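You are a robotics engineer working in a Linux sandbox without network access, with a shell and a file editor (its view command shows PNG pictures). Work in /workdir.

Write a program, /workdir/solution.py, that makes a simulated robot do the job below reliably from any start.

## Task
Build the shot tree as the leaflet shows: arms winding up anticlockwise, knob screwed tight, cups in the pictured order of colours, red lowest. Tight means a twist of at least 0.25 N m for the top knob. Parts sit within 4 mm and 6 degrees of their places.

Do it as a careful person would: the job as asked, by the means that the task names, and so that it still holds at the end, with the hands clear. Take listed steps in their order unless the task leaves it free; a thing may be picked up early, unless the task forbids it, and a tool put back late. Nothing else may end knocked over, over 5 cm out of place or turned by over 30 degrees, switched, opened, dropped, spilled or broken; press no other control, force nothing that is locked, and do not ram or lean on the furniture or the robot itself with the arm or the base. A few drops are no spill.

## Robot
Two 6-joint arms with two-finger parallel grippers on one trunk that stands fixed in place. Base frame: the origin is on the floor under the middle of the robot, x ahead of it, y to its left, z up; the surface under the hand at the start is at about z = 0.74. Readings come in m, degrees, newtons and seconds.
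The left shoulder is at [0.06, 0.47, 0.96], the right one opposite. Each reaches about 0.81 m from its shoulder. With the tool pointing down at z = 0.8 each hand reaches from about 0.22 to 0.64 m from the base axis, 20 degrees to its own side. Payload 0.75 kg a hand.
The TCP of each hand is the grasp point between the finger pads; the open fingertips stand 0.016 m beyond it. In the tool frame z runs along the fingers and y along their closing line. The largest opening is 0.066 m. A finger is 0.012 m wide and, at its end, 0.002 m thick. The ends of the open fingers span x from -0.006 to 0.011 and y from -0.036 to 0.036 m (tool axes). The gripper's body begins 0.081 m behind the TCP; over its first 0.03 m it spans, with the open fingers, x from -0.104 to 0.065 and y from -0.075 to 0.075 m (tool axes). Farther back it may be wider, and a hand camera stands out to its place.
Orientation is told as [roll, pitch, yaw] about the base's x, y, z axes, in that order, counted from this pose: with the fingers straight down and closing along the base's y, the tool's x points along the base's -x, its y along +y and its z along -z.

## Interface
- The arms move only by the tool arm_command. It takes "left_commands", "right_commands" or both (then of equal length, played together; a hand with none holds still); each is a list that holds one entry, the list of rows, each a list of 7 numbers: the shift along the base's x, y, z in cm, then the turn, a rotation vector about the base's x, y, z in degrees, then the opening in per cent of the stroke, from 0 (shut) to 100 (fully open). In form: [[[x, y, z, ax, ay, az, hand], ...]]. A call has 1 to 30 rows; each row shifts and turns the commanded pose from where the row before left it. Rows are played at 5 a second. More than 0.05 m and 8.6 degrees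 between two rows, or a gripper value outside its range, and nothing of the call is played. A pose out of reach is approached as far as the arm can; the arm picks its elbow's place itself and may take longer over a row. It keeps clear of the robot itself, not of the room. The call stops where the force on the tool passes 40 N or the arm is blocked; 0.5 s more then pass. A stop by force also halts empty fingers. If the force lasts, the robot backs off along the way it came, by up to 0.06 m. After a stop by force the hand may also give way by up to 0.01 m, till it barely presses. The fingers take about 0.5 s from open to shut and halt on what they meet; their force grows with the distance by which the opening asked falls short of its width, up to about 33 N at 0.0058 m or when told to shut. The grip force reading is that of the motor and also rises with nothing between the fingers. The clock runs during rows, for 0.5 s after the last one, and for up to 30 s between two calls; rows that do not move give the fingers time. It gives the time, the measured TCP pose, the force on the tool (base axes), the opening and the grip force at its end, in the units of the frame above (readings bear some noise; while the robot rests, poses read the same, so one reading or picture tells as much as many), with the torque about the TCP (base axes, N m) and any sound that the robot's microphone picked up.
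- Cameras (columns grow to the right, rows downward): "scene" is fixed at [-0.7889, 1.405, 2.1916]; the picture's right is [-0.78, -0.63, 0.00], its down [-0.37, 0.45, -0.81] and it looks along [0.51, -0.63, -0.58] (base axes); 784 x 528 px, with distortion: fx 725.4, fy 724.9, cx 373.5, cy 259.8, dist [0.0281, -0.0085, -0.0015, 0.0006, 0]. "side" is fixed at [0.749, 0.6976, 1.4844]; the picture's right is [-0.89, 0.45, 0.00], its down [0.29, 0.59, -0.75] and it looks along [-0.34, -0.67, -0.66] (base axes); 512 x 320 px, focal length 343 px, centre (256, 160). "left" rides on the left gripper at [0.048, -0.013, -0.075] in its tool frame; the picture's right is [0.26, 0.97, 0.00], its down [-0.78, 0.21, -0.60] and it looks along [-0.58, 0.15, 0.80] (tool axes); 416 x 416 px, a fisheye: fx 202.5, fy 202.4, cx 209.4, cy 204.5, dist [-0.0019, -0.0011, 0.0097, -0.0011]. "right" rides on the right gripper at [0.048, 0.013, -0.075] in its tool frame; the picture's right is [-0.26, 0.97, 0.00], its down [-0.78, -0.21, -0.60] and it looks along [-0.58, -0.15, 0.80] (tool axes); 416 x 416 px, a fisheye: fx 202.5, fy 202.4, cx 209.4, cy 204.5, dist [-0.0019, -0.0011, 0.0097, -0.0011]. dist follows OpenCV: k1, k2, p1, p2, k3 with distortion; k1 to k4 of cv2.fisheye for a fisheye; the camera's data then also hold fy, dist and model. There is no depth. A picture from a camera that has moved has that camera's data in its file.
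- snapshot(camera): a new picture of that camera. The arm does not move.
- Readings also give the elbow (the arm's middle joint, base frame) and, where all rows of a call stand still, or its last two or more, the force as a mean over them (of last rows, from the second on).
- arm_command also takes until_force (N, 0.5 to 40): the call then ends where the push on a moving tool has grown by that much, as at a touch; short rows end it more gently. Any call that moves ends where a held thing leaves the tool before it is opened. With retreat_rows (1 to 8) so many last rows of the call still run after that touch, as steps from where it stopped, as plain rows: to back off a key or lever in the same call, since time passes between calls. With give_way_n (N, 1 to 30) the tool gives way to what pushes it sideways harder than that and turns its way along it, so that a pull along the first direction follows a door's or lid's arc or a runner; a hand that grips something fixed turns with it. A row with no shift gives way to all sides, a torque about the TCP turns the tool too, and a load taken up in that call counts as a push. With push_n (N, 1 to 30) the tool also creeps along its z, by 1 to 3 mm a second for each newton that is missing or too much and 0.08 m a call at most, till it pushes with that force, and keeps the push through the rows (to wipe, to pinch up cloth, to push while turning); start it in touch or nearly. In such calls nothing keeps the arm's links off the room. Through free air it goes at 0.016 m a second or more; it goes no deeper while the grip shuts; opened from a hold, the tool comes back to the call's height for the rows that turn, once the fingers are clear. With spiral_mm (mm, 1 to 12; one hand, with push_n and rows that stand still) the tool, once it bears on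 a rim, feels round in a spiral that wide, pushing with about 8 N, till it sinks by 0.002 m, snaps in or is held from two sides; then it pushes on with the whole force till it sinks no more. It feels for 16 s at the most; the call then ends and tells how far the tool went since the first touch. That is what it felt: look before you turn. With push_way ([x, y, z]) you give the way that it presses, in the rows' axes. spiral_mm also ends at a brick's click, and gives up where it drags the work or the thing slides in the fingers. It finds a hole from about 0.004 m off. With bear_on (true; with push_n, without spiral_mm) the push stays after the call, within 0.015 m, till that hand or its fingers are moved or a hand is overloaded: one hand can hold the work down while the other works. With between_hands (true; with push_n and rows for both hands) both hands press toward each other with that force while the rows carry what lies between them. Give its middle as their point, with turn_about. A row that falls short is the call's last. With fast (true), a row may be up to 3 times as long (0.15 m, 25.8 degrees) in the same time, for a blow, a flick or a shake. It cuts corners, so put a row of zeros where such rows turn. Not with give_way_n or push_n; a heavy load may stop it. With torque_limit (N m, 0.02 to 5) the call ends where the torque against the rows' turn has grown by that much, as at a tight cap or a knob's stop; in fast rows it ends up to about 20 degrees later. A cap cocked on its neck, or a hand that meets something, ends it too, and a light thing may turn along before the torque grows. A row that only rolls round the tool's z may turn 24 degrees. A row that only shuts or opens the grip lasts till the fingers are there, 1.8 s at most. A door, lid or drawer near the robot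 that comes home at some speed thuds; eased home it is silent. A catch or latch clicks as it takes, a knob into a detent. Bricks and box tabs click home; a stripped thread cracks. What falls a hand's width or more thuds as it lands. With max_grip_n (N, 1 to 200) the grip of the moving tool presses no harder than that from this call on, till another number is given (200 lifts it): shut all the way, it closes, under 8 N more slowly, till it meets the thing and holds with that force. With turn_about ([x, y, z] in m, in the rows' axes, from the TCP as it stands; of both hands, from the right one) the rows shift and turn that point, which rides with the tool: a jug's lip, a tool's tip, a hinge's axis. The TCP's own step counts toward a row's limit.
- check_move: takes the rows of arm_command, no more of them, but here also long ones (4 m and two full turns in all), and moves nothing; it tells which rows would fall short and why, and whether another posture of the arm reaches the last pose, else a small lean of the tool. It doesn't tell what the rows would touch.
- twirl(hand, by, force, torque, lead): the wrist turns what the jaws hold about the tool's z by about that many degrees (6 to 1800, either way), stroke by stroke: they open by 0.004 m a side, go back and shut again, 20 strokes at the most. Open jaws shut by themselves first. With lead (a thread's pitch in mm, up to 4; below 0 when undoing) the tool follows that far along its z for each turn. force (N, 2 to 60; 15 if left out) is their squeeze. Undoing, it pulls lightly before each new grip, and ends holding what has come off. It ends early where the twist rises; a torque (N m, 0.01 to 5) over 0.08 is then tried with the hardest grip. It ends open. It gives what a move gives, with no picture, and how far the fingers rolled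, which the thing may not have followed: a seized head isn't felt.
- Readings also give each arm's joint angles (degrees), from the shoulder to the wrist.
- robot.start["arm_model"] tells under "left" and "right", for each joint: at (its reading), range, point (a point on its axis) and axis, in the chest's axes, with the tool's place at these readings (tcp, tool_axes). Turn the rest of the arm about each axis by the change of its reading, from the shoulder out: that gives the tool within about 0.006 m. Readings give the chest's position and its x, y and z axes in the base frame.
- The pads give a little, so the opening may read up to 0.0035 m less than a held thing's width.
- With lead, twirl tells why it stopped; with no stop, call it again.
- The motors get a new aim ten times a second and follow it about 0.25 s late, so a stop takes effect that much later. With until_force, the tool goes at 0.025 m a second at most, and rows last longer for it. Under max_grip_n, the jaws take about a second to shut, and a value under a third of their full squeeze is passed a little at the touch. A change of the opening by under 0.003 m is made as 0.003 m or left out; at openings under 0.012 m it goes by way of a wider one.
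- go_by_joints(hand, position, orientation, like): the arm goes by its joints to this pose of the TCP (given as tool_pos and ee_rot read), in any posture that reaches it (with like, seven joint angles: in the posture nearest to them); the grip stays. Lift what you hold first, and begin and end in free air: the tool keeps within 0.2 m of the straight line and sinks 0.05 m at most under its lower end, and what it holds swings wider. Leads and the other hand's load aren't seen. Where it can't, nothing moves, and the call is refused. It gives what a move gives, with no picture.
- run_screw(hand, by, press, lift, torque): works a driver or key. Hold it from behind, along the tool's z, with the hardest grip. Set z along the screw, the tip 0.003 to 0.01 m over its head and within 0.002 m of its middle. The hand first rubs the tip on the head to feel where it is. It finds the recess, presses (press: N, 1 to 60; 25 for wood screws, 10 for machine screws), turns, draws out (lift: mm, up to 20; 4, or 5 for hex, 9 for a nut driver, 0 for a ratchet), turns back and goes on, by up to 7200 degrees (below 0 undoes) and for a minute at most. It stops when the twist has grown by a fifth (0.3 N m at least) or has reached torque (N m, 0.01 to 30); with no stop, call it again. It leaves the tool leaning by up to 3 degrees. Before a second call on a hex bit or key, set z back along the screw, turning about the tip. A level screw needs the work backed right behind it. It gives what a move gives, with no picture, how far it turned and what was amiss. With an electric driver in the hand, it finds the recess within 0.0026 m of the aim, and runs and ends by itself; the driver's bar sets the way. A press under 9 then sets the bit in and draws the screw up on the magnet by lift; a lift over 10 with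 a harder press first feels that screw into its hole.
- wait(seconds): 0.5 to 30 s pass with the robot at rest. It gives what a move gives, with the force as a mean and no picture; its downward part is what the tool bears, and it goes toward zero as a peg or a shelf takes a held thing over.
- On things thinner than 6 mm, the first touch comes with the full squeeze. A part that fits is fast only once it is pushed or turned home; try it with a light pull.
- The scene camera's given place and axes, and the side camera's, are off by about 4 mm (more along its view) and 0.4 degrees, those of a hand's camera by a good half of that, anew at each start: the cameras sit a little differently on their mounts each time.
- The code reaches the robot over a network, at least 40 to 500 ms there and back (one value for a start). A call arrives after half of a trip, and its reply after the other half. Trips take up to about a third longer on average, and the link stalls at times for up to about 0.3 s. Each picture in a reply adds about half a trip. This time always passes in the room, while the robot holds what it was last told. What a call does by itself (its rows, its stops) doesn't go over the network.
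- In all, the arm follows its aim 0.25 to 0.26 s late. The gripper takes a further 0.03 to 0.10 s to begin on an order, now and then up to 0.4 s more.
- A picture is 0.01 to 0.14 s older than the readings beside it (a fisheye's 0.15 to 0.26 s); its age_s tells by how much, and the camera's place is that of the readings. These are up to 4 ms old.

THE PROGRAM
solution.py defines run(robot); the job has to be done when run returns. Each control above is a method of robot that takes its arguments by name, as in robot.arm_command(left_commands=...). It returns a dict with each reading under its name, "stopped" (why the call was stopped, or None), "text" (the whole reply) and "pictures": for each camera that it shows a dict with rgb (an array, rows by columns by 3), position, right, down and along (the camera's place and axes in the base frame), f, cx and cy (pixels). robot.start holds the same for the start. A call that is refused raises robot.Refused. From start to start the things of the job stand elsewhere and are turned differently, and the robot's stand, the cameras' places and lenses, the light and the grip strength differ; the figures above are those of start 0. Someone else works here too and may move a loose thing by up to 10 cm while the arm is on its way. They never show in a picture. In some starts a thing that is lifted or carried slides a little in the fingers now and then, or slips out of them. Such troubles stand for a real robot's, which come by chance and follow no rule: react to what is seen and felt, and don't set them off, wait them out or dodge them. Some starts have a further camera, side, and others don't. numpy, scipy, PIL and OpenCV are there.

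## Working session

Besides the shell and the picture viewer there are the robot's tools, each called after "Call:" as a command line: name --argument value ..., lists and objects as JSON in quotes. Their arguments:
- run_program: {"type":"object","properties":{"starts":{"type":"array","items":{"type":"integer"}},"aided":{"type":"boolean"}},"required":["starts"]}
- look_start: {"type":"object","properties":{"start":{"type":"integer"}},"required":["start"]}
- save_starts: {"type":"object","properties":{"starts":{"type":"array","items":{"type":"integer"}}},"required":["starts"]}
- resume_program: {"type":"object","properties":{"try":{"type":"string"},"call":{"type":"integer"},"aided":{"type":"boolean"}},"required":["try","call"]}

Start 0 reads:
time_s: 0.0
left_tool_pos: [0.3789, 0.1764, 0.9779]
left_ee_rot: [0.5, 0.6, 0.0]
left_ft_force: [-0.1, 0.4, -0.2]
left_ft_torque: [-0.03, 0.01, -0.03]
left_grip_width: 0.066
left_gripper_force: 0.0
left_joint angles: [42.6, 16.2, 0.0, 84.1, 0.1, 80.4, 42.5]
left_elbow: [0.1637, 0.375, 1.2311]
right_tool_pos: [0.3459, -0.0768, 1.0011]
right_ee_rot: [-0.6, 0.4, 0.0]
right_ft_force: [-0.2, 0.0, 0.6]
right_ft_torque: [0.0, 0.04, -0.03]
right_grip_width: 0.066
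right_gripper_force: 0.0
right_joint angles: [54.0, 26.9, 0.0, 63.0, 0.0, 90.8, 53.9]
right_elbow: [0.1711, -0.3169, 1.2012]
chest position: [0.0001, 0.0002, 0.9599]
chest axes: [[1.0, 0.0, 0.0], [0.0, 1.0, 0.0], [0.0, 0.0, 1.0]]
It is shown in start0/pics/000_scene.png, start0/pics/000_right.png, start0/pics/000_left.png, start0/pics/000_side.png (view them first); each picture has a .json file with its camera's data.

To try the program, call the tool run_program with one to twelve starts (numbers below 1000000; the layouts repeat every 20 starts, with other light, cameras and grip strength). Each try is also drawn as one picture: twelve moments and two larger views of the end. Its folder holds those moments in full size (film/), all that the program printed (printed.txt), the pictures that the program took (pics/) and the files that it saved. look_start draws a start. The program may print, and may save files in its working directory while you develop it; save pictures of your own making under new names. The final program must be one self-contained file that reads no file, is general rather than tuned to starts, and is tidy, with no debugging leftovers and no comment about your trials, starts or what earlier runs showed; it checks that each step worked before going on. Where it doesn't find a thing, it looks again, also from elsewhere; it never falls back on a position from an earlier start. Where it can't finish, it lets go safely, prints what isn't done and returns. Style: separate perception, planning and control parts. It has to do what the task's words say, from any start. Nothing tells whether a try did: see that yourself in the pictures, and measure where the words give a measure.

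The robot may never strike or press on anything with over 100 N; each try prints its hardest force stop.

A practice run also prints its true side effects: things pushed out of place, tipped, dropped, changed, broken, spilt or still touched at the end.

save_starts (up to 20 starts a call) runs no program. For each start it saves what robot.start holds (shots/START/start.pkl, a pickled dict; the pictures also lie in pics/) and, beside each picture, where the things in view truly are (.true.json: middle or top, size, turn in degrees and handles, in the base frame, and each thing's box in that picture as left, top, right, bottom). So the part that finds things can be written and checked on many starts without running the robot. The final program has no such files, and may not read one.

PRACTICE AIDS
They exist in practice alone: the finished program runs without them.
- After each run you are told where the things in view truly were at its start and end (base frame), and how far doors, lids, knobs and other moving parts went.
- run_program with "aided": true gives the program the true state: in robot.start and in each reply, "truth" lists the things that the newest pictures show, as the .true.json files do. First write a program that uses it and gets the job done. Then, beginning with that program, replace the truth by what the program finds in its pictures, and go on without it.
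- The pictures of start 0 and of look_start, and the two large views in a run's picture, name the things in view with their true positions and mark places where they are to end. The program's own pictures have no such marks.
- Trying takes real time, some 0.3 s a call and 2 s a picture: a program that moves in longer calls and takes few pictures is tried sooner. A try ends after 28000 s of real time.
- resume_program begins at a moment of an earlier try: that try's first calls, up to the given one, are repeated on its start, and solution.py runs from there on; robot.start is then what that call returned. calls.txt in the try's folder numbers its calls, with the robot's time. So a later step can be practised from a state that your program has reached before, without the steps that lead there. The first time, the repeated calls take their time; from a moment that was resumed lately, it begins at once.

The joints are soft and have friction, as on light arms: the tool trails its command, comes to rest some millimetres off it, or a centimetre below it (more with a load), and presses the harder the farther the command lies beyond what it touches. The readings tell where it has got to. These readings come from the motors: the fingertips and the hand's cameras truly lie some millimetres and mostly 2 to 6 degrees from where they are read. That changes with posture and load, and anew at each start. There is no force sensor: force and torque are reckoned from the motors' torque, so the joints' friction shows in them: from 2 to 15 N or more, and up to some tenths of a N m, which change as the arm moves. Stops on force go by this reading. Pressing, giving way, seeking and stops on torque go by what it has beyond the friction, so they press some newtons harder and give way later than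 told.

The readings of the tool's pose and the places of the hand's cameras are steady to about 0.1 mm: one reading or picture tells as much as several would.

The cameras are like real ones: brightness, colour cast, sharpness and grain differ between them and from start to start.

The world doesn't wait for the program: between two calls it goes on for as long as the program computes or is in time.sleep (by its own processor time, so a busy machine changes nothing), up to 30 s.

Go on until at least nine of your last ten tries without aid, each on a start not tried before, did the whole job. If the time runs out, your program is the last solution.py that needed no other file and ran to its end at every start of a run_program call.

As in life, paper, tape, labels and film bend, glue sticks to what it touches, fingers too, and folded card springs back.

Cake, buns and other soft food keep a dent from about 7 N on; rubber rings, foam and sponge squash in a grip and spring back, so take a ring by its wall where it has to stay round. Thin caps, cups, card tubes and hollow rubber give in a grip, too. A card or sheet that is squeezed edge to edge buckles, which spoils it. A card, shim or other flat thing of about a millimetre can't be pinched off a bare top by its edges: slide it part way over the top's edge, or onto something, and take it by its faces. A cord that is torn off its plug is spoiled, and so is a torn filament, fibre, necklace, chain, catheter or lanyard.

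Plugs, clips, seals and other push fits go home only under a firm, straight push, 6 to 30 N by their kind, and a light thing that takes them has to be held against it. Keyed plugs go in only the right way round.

```bash
cd /workdir; ls -laR . | head -50; for f in start0/pics/*.json; do echo $f; cat $f; echo; done; nproc; free -g; python3 -c "import cv2, scipy, numpy; print(cv2.__version__, scipy.__version__, numpy.__version__)"; python3 --version; pip list 2>/dev/null
```

```text
.:
total 16
drwxr-xr-x  4 agent agent 4096 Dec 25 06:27 .
drwxr-xr-x 22 root  root  4096 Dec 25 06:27 ..
drwxr-xr-x  2 agent agent 4096 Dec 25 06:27 pics
drwxr-xr-x  3 agent agent 4096 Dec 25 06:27 start0

./pics:
total 8
drwxr-xr-x 2 agent agent 4096 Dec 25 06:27 .
drwxr-xr-x 4 agent agent 4096 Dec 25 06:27 ..

./start0:
total 12
drwxr-xr-x 3 agent agent 4096 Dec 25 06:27 .
drwxr-xr-x 4 agent agent 4096 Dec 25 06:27 ..
drwxr-xr-x 2 agent agent 4096 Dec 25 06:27 pics

./start0/pics:
total 1348
drwxr-xr-x 2 agent agent   4096 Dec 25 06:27 .
drwxr-xr-x 3 agent agent   4096 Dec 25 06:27 ..
-rw-r--r-- 1 agent agent    276 Jan  1  1970 000_left.json
-rw-r--r-- 1 agent agent 222741 Jan  1  1970 000_left.png
-rw-r--r-- 1 agent agent    279 Jan  1  1970 000_right.json
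-rw-r--r-- 1 agent agent 241014 Jan  1  1970 000_right.png
-rw-r--r-- 1 agent agent    277 Jan  1  1970 000_scene.json
-rw-r--r-- 1 agent agent 623622 Jan  1  1970 000_scene.png
-rw-r--r-- 1 agent agent    197 Jan  1  1970 000_side.json
-rw-r--r-- 1 agent agent 259142 Jan  1  1970 000_side.png
start0/pics/000_left.json
{"position": [0.3316, 0.1636, 1.0526], "right": [-0.2568, 0.9665, 0.0104], "down": [0.7814, 0.2012, 0.5907], "along": [0.5688, 0.1597, -0.8068], "f": 202.5, "cx": 209.4, "cy": 204.5, "fy": 202.4, "dist": [-0.0019, -0.0011, 0.0097, -0.0011], "model": "fisheye", "age_s": 0.188}
start0/pics/000_right.json
{"position": [0.2994, -0.0626, 1.0767], "right": [0.2541, 0.9671, -0.0112], "down": [0.7799, -0.1982, 0.5937], "along": [0.5719, -0.1596, -0.8046], "f": 202.5, "cx": 209.4, "cy": 204.5, "fy": 202.4, "dist": [-0.0019, -0.0011, 0.0097, -0.0011], "model": "fisheye", "age_s": 0.174}
start0/pics/000_scene.json
{"position": [-0.7889, 1.405, 2.1916], "right": [-0.7757, -0.6311, 0.0], "down": [-0.3679, 0.4522, -0.8125], "along": [0.5128, -0.6303, -0.583], "f": 725.4, "cx": 373.5, "cy": 259.8, "fy": 724.9, "dist": [0.0281, -0.0085, -0.0015, 0.0006, 0], "model": "radial", "age_s": 0.045}
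start0/pics/000_side.json
{"position": [0.749, 0.6976, 1.4844], "right": [-0.8947, 0.4467, 0.0], "down": [0.2934, 0.5875, -0.7542], "along": [-0.3369, -0.6747, -0.6567], "f": 342.7, "cx": 256.0, "cy": 160.0, "age_s": 0.044}
2
               total        used        free      shared  buff/cache   available
Mem:               3           0           3           0           0           3
Swap:              0           0           0
4.12.0 1.16.1 2.3.5
Python 3.13.15
```

View /workdir/start0/pics/000_scene.png

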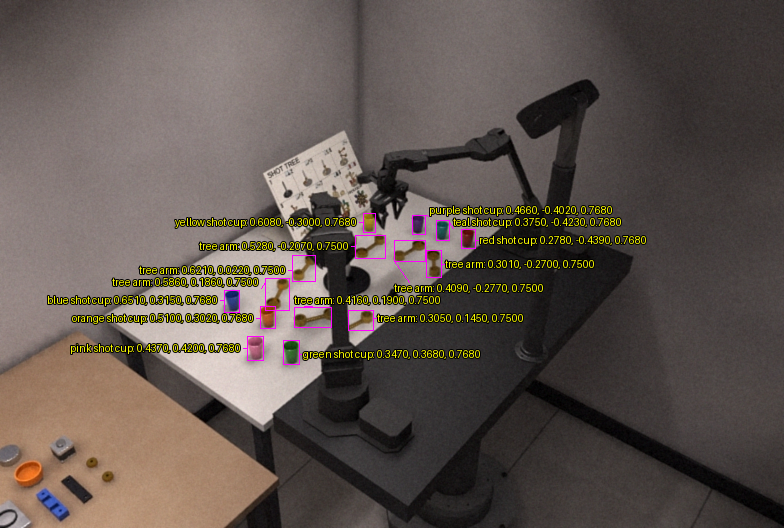

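View /workdir/start0/pics/000_right.png

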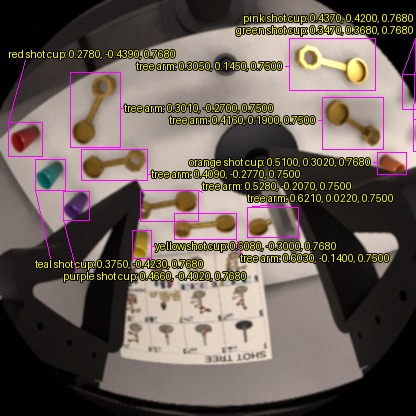

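View /workdir/start0/pics/000_left.png

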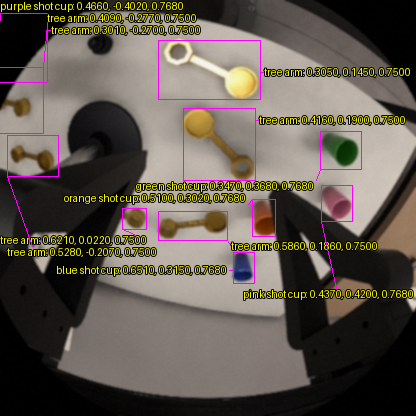

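View /workdir/start0/pics/000_side.png

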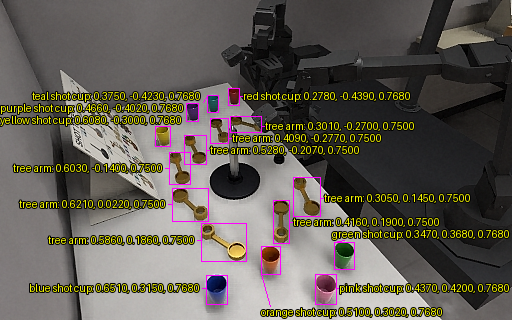

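Call:
save_starts --starts '[0,1,2,3,4,5,6,7,8,9,10,11,12,13,14,15,16,17,18,19]'

```text
shots/0: start.pkl, pics/000_scene.true.json, pics/000_right.true.json, pics/000_left.true.json, pics/000_side.true.json
shots/1: start.pkl, pics/000_scene.true.json, pics/000_right.true.json, pics/000_left.true.json, pics/000_side.true.json
shots/2: start.pkl, pics/000_scene.true.json, pics/000_right.true.json, pics/000_left.true.json, pics/000_side.true.json
shots/3: start.pkl, pics/000_scene.true.json, pics/000_right.true.json, pics/000_left.true.json, pics/000_side.true.json
shots/4: start.pkl, pics/000_scene.true.json, pics/000_right.true.json, pics/000_left.true.json, pics/000_side.true.json
shots/5: start.pkl, pics/000_scene.true.json, pics/000_right.true.json, pics/000_left.true.json, pics/000_side.true.json
shots/6: start.pkl, pics/000_scene.true.json, pics/000_right.true.json, pics/000_left.true.json, pics/000_side.true.json
shots/7: start.pkl, pics/000_scene.true.json, pics/000_right.true.json, pics/000_left.true.json, pics/000_side.true.json
shots/8: start.pkl, pics/000_scene.true.json, pics/000_right.true.json, pics/000_left.true.json, pics/000_side.true.json
shots/9: start.pkl, pics/000_scene.true.json, pics/000_right.true.json, pics/000_left.true.json, pics/000_side.true.json
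shots/10: start.pkl, pics/000_scene.true.json, pics/000_right.true.json, pics/000_left.true.json, pics/000_side.true.json
shots/11: start.pkl, pics/000_scene.true.json, pics/000_right.true.json, pics/000_left.true.json, pics/000_side.true.json
shots/12: start.pkl, pics/000_scene.true.json, pics/000_right.true.json, pics/000_left.true.json, pics/000_side.true.json
shots/13: start.pkl, pics/000_scene.true.json, pics/000_right.true.json, pics/000_left.true.json, pics/000_side.true.json
shots/14: start.pkl, pics/000_scene.true.json, pics/000_right.true.json, pics/000_left.true.json, pics/000_side.true.json
shots/15: start.pkl, pics/000_scene.true.json, pics/000_right.true.json, pics/000_left.true.json, pics/000_side.true.json
shots/16: start.pkl, pics/000_scene.true.json, pics/000_right.true.json, pics/000_left.true.json, pics/000_side.true.json
shots/17: start.pkl, pics/000_scene.true.json, pics/000_right.true.json, pics/000_left.true.json, pics/000_side.true.json
shots/18: start.pkl, pics/000_scene.true.json, pics/000_right.true.json, pics/000_left.true.json, pics/000_side.true.json
shots/19: start.pkl, pics/000_scene.true.json, pics/000_right.true.json, pics/000_left.true.json, pics/000_side.true.json
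```

```bash
cd /workdir; ls -la shots/0 shots/0/pics; cat shots/0/pics/000_scene.true.json; echo; python3 -c "
import pickle
d=pickle.load(open('shots/0/start.pkl','rb'))
for k,v in d.items():
    if k=='pictures':
        for c,p in v.items():
            print(c,{a:(b.shape if a=='rgb' else b) for a,b in p.items()})
    else: print(k,repr(v))
"
```

```text
shots/0:
total 2724
drwxr-xr-x  3 agent agent    4096 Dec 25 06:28 .
drwxr-xr-x 22 agent agent    4096 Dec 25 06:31 ..
drwxr-xr-x  2 agent agent    4096 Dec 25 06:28 pics
-rw-r--r--  1 agent agent 2777042 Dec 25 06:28 start.pkl

shots/0/pics:
total 1332
drwxr-xr-x 2 agent agent   4096 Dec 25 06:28 .
drwxr-xr-x 3 agent agent   4096 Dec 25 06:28 ..
-rw-r--r-- 1 agent agent    276 Jan  1  1970 000_left.json
-rw-r--r-- 1 agent agent 207648 Jan  1  1970 000_left.png
-rw-r--r-- 1 agent agent   2639 Jan  1  1970 000_left.true.json
-rw-r--r-- 1 agent agent    279 Jan  1  1970 000_right.json
-rw-r--r-- 1 agent agent 223564 Jan  1  1970 000_right.png
-rw-r--r-- 1 agent agent   2695 Jan  1  1970 000_right.true.json
-rw-r--r-- 1 agent agent    277 Jan  1  1970 000_scene.json
-rw-r--r-- 1 agent agent 641058 Jan  1  1970 000_scene.png
-rw-r--r-- 1 agent agent   2738 Jan  1  1970 000_scene.true.json
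-rw-r--r-- 1 agent agent    197 Jan  1  1970 000_side.json
-rw-r--r-- 1 agent agent 241757 Jan  1  1970 000_side.png
-rw-r--r-- 1 agent agent   2765 Jan  1  1970 000_side.true.json
{"time_s": 0.0, "things": [{"name": "tree arm", "centre": [0.305, 0.145, 0.75], "size": [0.139, 0.046, 0.021], "yaw": 78.0, "tilt": 0, "foot_top_z": [0.74, 0.761], "box": [348, 310, 373, 330]}, {"name": "red shot cup", "centre": [0.278, -0.439, 0.768], "size": [0.045, 0.044, 0.056], "yaw": -15.0, "tilt": 0, "foot_top_z": [0.74, 0.796], "box": [461, 229, 475, 248]}, {"name": "tree arm", "centre": [0.301, -0.27, 0.75], "size": [0.139, 0.046, 0.021], "yaw": -52.0, "tilt": 0, "foot_top_z": [0.74, 0.761], "box": [426, 250, 441, 277]}, {"name": "orange shot cup", "centre": [0.51, 0.302, 0.768], "size": [0.045, 0.044, 0.056], "yaw": 92.0, "tilt": 0, "foot_top_z": [0.74, 0.796], "box": [260, 306, 275, 328]}, {"name": "tree arm", "centre": [0.416, 0.19, 0.75], "size": [0.139, 0.046, 0.021], "yaw": -120.0, "tilt": 0, "foot_top_z": [0.74, 0.761], "box": [294, 307, 331, 327]}, {"name": "yellow shot cup", "centre": [0.608, -0.3, 0.768], "size": [0.045, 0.044, 0.056], "yaw": 170.0, "tilt": 0, "foot_top_z": [0.74, 0.796], "box": [363, 213, 375, 232]}, {"name": "tree arm", "centre": [0.409, -0.277, 0.75], "size": [0.139, 0.046, 0.021], "yaw": -97.0, "tilt": 0, "foot_top_z": [0.74, 0.761], "box": [394, 240, 425, 261]}, {"name": "green shot cup", "centre": [0.347, 0.368, 0.768], "size": [0.045, 0.044, 0.056], "yaw": -111.0, "tilt": 0, "foot_top_z": [0.74, 0.796], "box": [283, 340, 299, 364]}, {"name": "tree arm", "centre": [0.621, 0.022, 0.75], "size": [0.139, 0.046, 0.021], "yaw": -72.0, "tilt": 0, "foot_top_z": [0.74, 0.761], "box": [292, 255, 315, 281]}, {"name": "teal shot cup", "centre": [0.375, -0.423, 0.768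], "size": [0.045, 0.044, 0.056], "yaw": 168.0, "tilt": 0, "foot_top_z": [0.74, 0.796], "box": [436, 220, 449, 240]}, {"name": "tree arm", "centre": [0.528, -0.207, 0.75], "size": [0.139, 0.046, 0.021], "yaw": 90.0, "tilt": 0, "foot_top_z": [0.74, 0.761], "box": [355, 235, 385, 258]}, {"name": "blue shot cup", "centre": [0.651, 0.315, 0.768], "size": [0.045, 0.044, 0.056], "yaw": 21.0, "tilt": 0, "foot_top_z": [0.74, 0.796], "box": [224, 290, 239, 312]}, {"name": "tree arm", "centre": [0.586, 0.186, 0.75], "size": [0.139, 0.046, 0.021], "yaw": 117.0, "tilt": 0, "foot_top_z": [0.74, 0.761], "box": [265, 278, 289, 310]}, {"name": "purple shot cup", "centre": [0.466, -0.402, 0.768], "size": [0.045, 0.044, 0.056], "yaw": 168.0, "tilt": 0, "foot_top_z": [0.74, 0.796], "box": [412, 215, 425, 234]}, {"name": "tree arm", "centre": [0.603, -0.14, 0.75], "size": [0.139, 0.046, 0.021], "yaw": 86.0, "tilt": 0, "foot_top_z": [0.74, 0.761]}, {"name": "pink shot cup", "centre": [0.437, 0.42, 0.768], "size": [0.045, 0.044, 0.056], "yaw": 134.0, "tilt": 0, "foot_top_z": [0.74, 0.796], "box": [247, 336, 263, 360]}]}
stopped None
text 'time_s: 0.0\nleft_tool_pos: [0.3789, 0.1764, 0.9779]\nleft_ee_rot: [0.5, 0.6, 0.0]\nleft_ft_force: [-0.1, 0.4, -0.2]\nleft_ft_torque: [-0.03, 0.01, -0.03]\nleft_grip_width: 0.066\nleft_gripper_force: 0.0\nleft_joint angles: [42.6, 16.2, 0.0, 84.1, 0.1, 80.4, 42.5]\nleft_elbow: [0.1637, 0.375, 1.2311]\nright_tool_pos: [0.3459, -0.0768, 1.0011]\nright_ee_rot: [-0.6, 0.4, 0.0]\nright_ft_force: [-0.2, 0.0, 0.6]\nright_ft_torque: [0.0, 0.04, -0.03]\nright_grip_width: 0.066\nright_gripper_force: 0.0\nright_joint angles: [54.0, 26.9, 0.0, 63.0, 0.0, 90.8, 53.9]\nright_elbow: [0.1711, -0.3169, 1.2012]\nchest position: [0.0001, 0.0002, 0.9599]\nchest axes: [[1.0, 0.0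, 0.0], [0.0, 1.0, 0.0], [0.0, 0.0, 1.0]]'
time_s 0.0
left_tool_pos [0.3789, 0.1764, 0.9779]
left_ee_rot [0.5, 0.6, 0.0]
left_ft_force [-0.1, 0.4, -0.2]
left_ft_torque [-0.03, 0.01, -0.03]
left_grip_width 0.066
left_gripper_force 0.0
left_joint angles [42.6, 16.2, 0.0, 84.1, 0.1, 80.4, 42.5]
left_elbow [0.1637, 0.375, 1.2311]
right_tool_pos [0.3459, -0.0768, 1.0011]
right_ee_rot [-0.6, 0.4, 0.0]
right_ft_force [-0.2, 0.0, 0.6]
right_ft_torque [0.0, 0.04, -0.03]
right_grip_width 0.066
right_gripper_force 0.0
right_joint angles [54.0, 26.9, 0.0, 63.0, 0.0, 90.8, 53.9]
right_elbow [0.1711, -0.3169, 1.2012]
chest position [0.0001, 0.0002, 0.9599]
chest axes [[1.0, 0.0, 0.0], [0.0, 1.0, 0.0], [0.0, 0.0, 1.0]]
scene {'position': array([-0.7889,  1.405 ,  2.1916]), 'right': array([-0.7757, -0.6311,  0.    ]), 'down': array([-0.3679,  0.4522, -0.8125]), 'along': array([ 0.5128, -0.6303, -0.583 ]), 'f': 725.4, 'cx': 373.5, 'cy': 259.8, 'fy': 724.9, 'dist': array([ 0.0281, -0.0085, -0.0015,  0.0006,  0.    ]), 'model': 'radial', 'age_s': 0.045, 'rgb': (528, 784, 3)}
right {'position': array([ 0.2994, -0.0626,  1.0767]), 'right': array([ 0.2541,  0.9671, -0.0112]), 'down': array([ 0.7799, -0.1982,  0.5937]), 'along': array([ 0.5719, -0.1596, -0.8046]), 'f': 202.5, 'cx': 209.4, 'cy': 204.5, 'fy': 202.4, 'dist': array([-0.0019, -0.0011,  0.0097, -0.0011]), 'model': 'fisheye', 'age_s': 0.174, 'rgb': (416, 416, 3)}
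left {'position': array([0.3316, 0.1636, 1.0526]), 'right': array([-0.2568,  0.9665,  0.0104]), 'down': array([0.7814, 0.2012, 0.5907]), 'along': array([ 0.5688,  0.1597, -0.8068]), 'f': 202.5, 'cx': 209.4, 'cy': 204.5, 'fy': 202.4, 'dist': array([-0.0019, -0.0011,  0.0097, -0.0011]), 'model': 'fisheye', 'age_s': 0.188, 'rgb': (416, 416, 3)}
side {'position': array([0.749 , 0.6976, 1.4844]), 'right': array([-0.8947,  0.4467,  0.    ]), 'down': array([ 0.2934,  0.5875, -0.7542]), 'along': array([-0.3369, -0.6747, -0.6567]), 'f': 342.7, 'cx': 256.0, 'cy': 160.0, 'age_s': 0.044, 'rgb': (320, 512, 3)}
arm_model {'left': {'at': [42.62, 16.22, 0.0, 84.12, 0.09, 80.44, 42.51], 'range': [[-175.0, 175.0], [-104.0, 70.0], [0.0, 0.0], [2.0, 178.0], [-175.0, 175.0], [-105.0, 126.0], [-175.0, 175.0]], 'point': [[0.06, 0.47, -0.048], [0.06, 0.47, 0.0], [0.06, 0.47, 0.0], [0.1637, 0.3745, 0.2714], [0.3085, 0.2413, 0.2355], [0.3809, 0.1747, 0.2176], [0.3798, 0.1756, 0.1129]], 'axis': [[0.0, 0.0, -1.0], [0.6771, 0.7359, 0.0], [0.0, 0.0, 0.0], [0.6771, 0.7359, 0.0], [-0.7239, 0.6661, 0.1794], [0.6769, 0.7361, -0.0015], [0.011, -0.008, 0.9999]], 'slides': [False, False, False, False, False, False, False], 'tcp': [0.3788, 0.1763, 0.0179], 'tool_axes': [[-0.9999, 0.0009, 0.0102], [0.0009, 1.0, 0.008], [-0.0102, 0.008, -0.9999]]}, 'right': {'at': [53.99, 26.88, 0.0, 63.04, 0.02, 90.81, 53.94], 'range': [[-175.0, 175.0], [-104.0, 70.0], [0.0, 0.0], [2.0, 178.0], [-175.0, 175.0], [-105.0, 126.0], [-175.0, 175.0]], 'point': [[0.06, -0.47, -0.0481], [0.06, -0.47, 0.0], [0.06, -0.47, 0.0], [0.171, -0.3173, 0.2406], [0.2886, -0.1555, 0.2409], [0.3474, -0.0746, 0.241], [0.3466, -0.0757, 0.1363]], 'axis': [[0.0, 0.0, 1.0], [-0.8089, 0.588, 0.0], [0.0, 0.0, 0.0], [-0.8089, 0.588, 0.0], [0.588, 0.8089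, 0.0012], [-0.8089, 0.588, 0.0003], [-0.0079, -0.0103, -0.9999]], 'slides': [False, False, False, False, False, False, False], 'tcp': [0.3459, -0.0767, 0.0413], 'tool_axes': [[-1.0, 0.0, 0.0071], [-0.0001, 0.9999, -0.0103], [-0.0071, -0.0103, -0.9999]]}}
```

```bash
cd /workdir; mkdir -p v; cat > up.py <<'E'
import sys,cv2
f=sys.argv[1]; s=float(sys.argv[2]); out=sys.argv[3]
im=cv2.imread(f)
if len(sys.argv)>4:
    x0,y0,x1,y1=map(int,sys.argv[4:8]); im=im[y0:y1,x0:x1]
cv2.imwrite(out,cv2.resize(im,None,fx=s,fy=s,interpolation=cv2.INTER_CUBIC))
E
python3 up.py shots/0/pics/000_scene.png 4 v/a.png 200 120 520 380
python3 up.py shots/0/pics/000_right.png 2.5 v/b.png
python3 up.py shots/0/pics/000_left.png 2.5 v/c.png
python3 up.py shots/0/pics/000_side.png 2.5 v/d.png
for i in $(seq 0 19); do ls shots/$i/pics | grep png | tr '\n' ' '; echo; done
```

```text
000_left.png 000_right.png 000_scene.png 000_side.png 
000_left.png 000_right.png 000_scene.png 000_side.png 
000_left.png 000_right.png 000_scene.png 000_side.png 
000_left.png 000_right.png 000_scene.png 000_side.png 
000_left.png 000_right.png 000_scene.png 000_side.png 
000_left.png 000_right.png 000_scene.png 000_side.png 
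000_left.png 000_right.png 000_scene.png 000_side.png 
000_left.png 000_right.png 000_scene.png 000_side.png 
000_left.png 000_right.png 000_scene.png 000_side.png 
000_left.png 000_right.png 000_scene.png 000_side.png 
000_left.png 000_right.png 000_scene.png 000_side.png 
000_left.png 000_right.png 000_scene.png 000_side.png 
000_left.png 000_right.png 000_scene.png 000_side.png 
000_left.png 000_right.png 000_scene.png 000_side.png 
000_left.png 000_right.png 000_scene.png 000_side.png 
000_left.png 000_right.png 000_scene.png 000_side.png 
000_left.png 000_right.png 000_scene.png 000_side.png 
000_left.png 000_right.png 000_scene.png 000_side.png 
000_left.png 000_right.png 000_scene.png 000_side.png 
000_left.png 000_right.png 000_scene.png 000_side.png 
```

View /workdir/v/a.png

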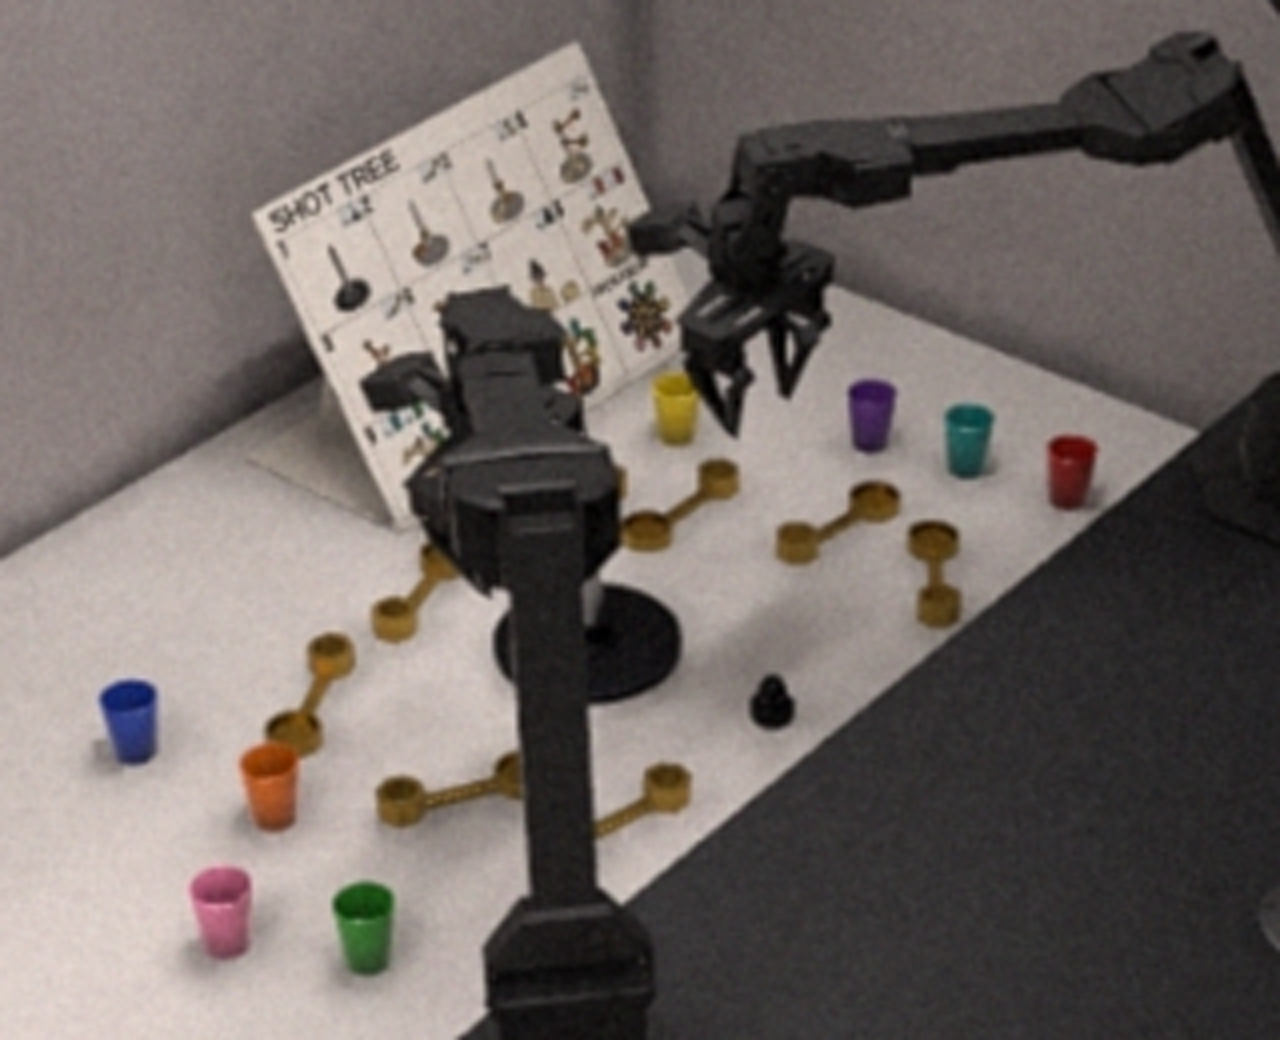

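View /workdir/v/b.png

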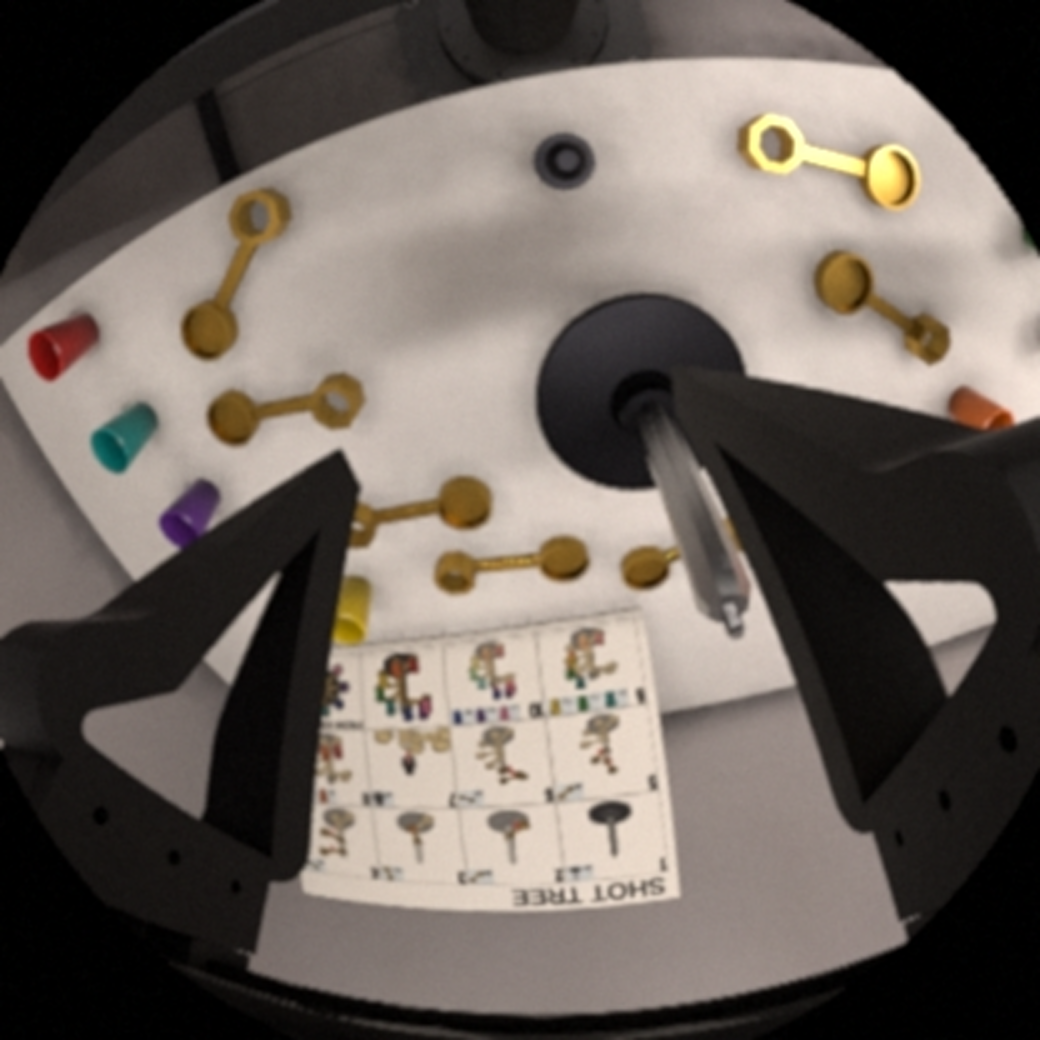

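View /workdir/v/c.png

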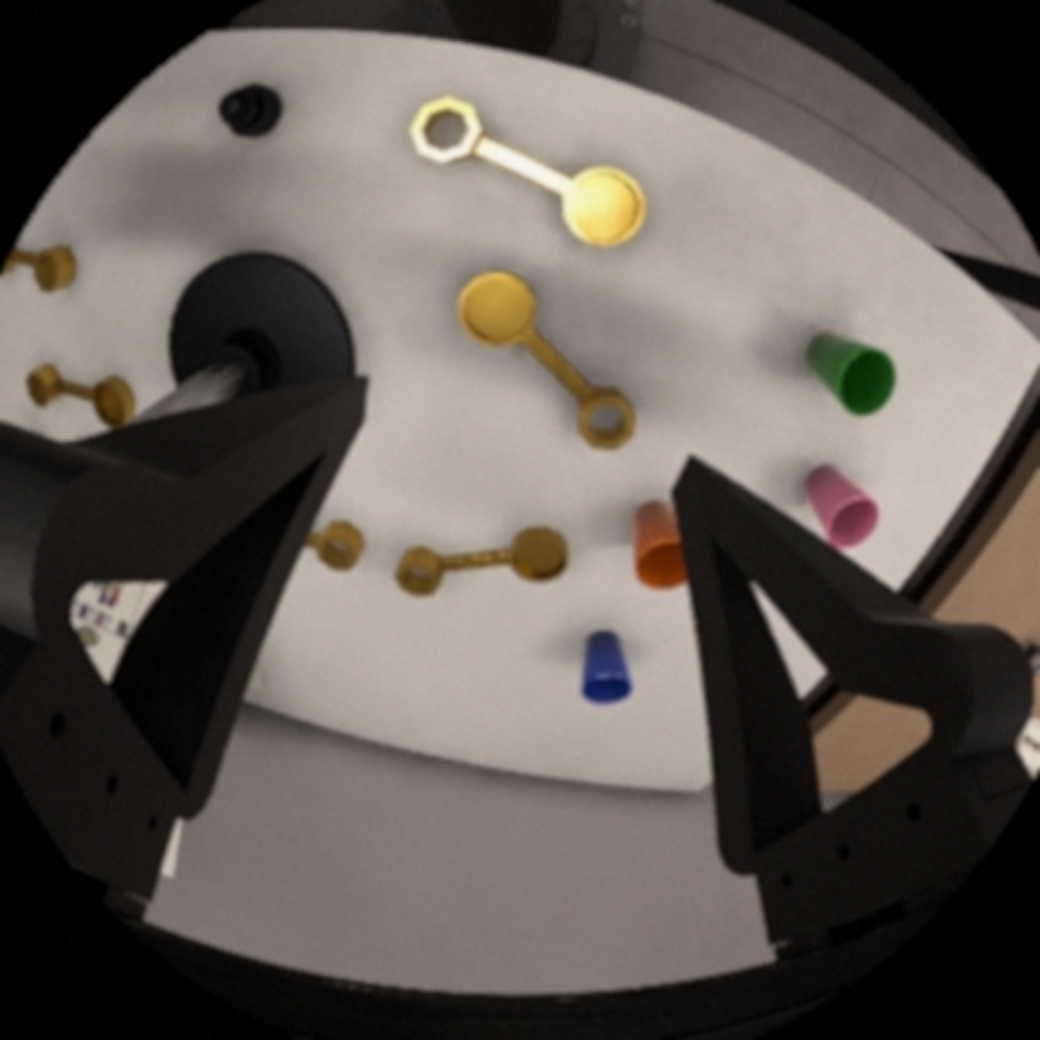

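View /workdir/v/d.png

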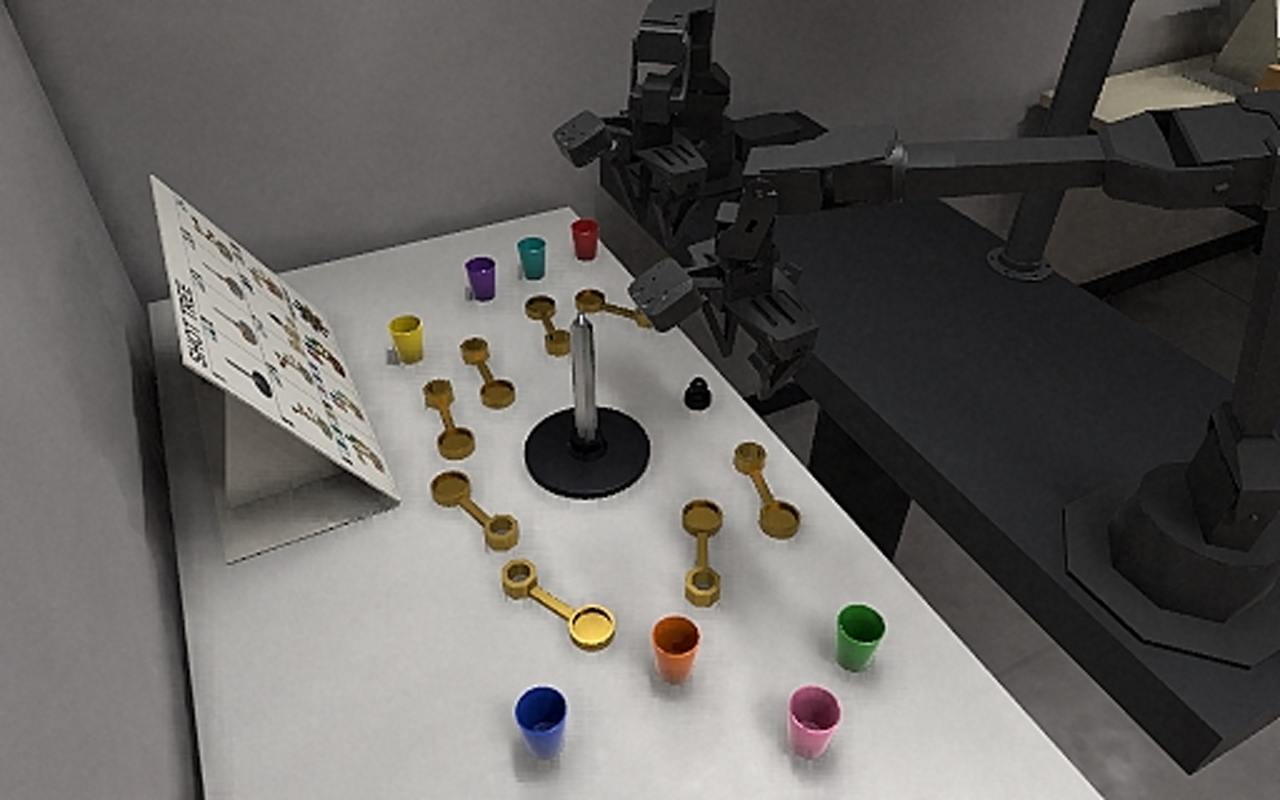

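```bash
cd /workdir; cat > mont.py <<'E'
import sys,cv2,numpy as np
def mont(ims,cols):
    h=max(i.shape[0] for i in ims); w=max(i.shape[1] for i in ims)
    rows=(len(ims)+cols-1)//cols
    M=np.zeros((rows*h,cols*w,3),np.uint8)
    for k,i in enumerate(ims):
        r,c=divmod(k,cols); M[r*h:r*h+i.shape[0],c*w:c*w+i.shape[1]]=i
    return M
if __name__=='__main__':
    out=sys.argv[1]; cols=int(sys.argv[2]); s=float(sys.argv[3])
    ims=[]
    for f in sys.argv[4:]:
        i=cv2.imread(f); i=cv2.resize(i,None,fx=s,fy=s,interpolation=cv2.INTER_CUBIC if s>1 else cv2.INTER_AREA)
        cv2.putText(i,'/'.join(f.split('/')[-3:])[-28:],(2,12),0,0.4,(0,255,255),1); ims.append(i)
    cv2.imwrite(out,mont(ims,cols))
E
python3 mont.py v/a.png 4 0.9 $(for i in $(seq 0 19); do echo shots/$i/pics/000_side.png; done)
python3 mont.py v/b.png 4 0.6 $(for i in $(seq 0 19); do echo shots/$i/pics/000_scene.png; done)
python3 mont.py v/c.png 5 0.9 $(for i in $(seq 0 19); do echo shots/$i/pics/000_right.png; done)

```

```text
(no output)
```

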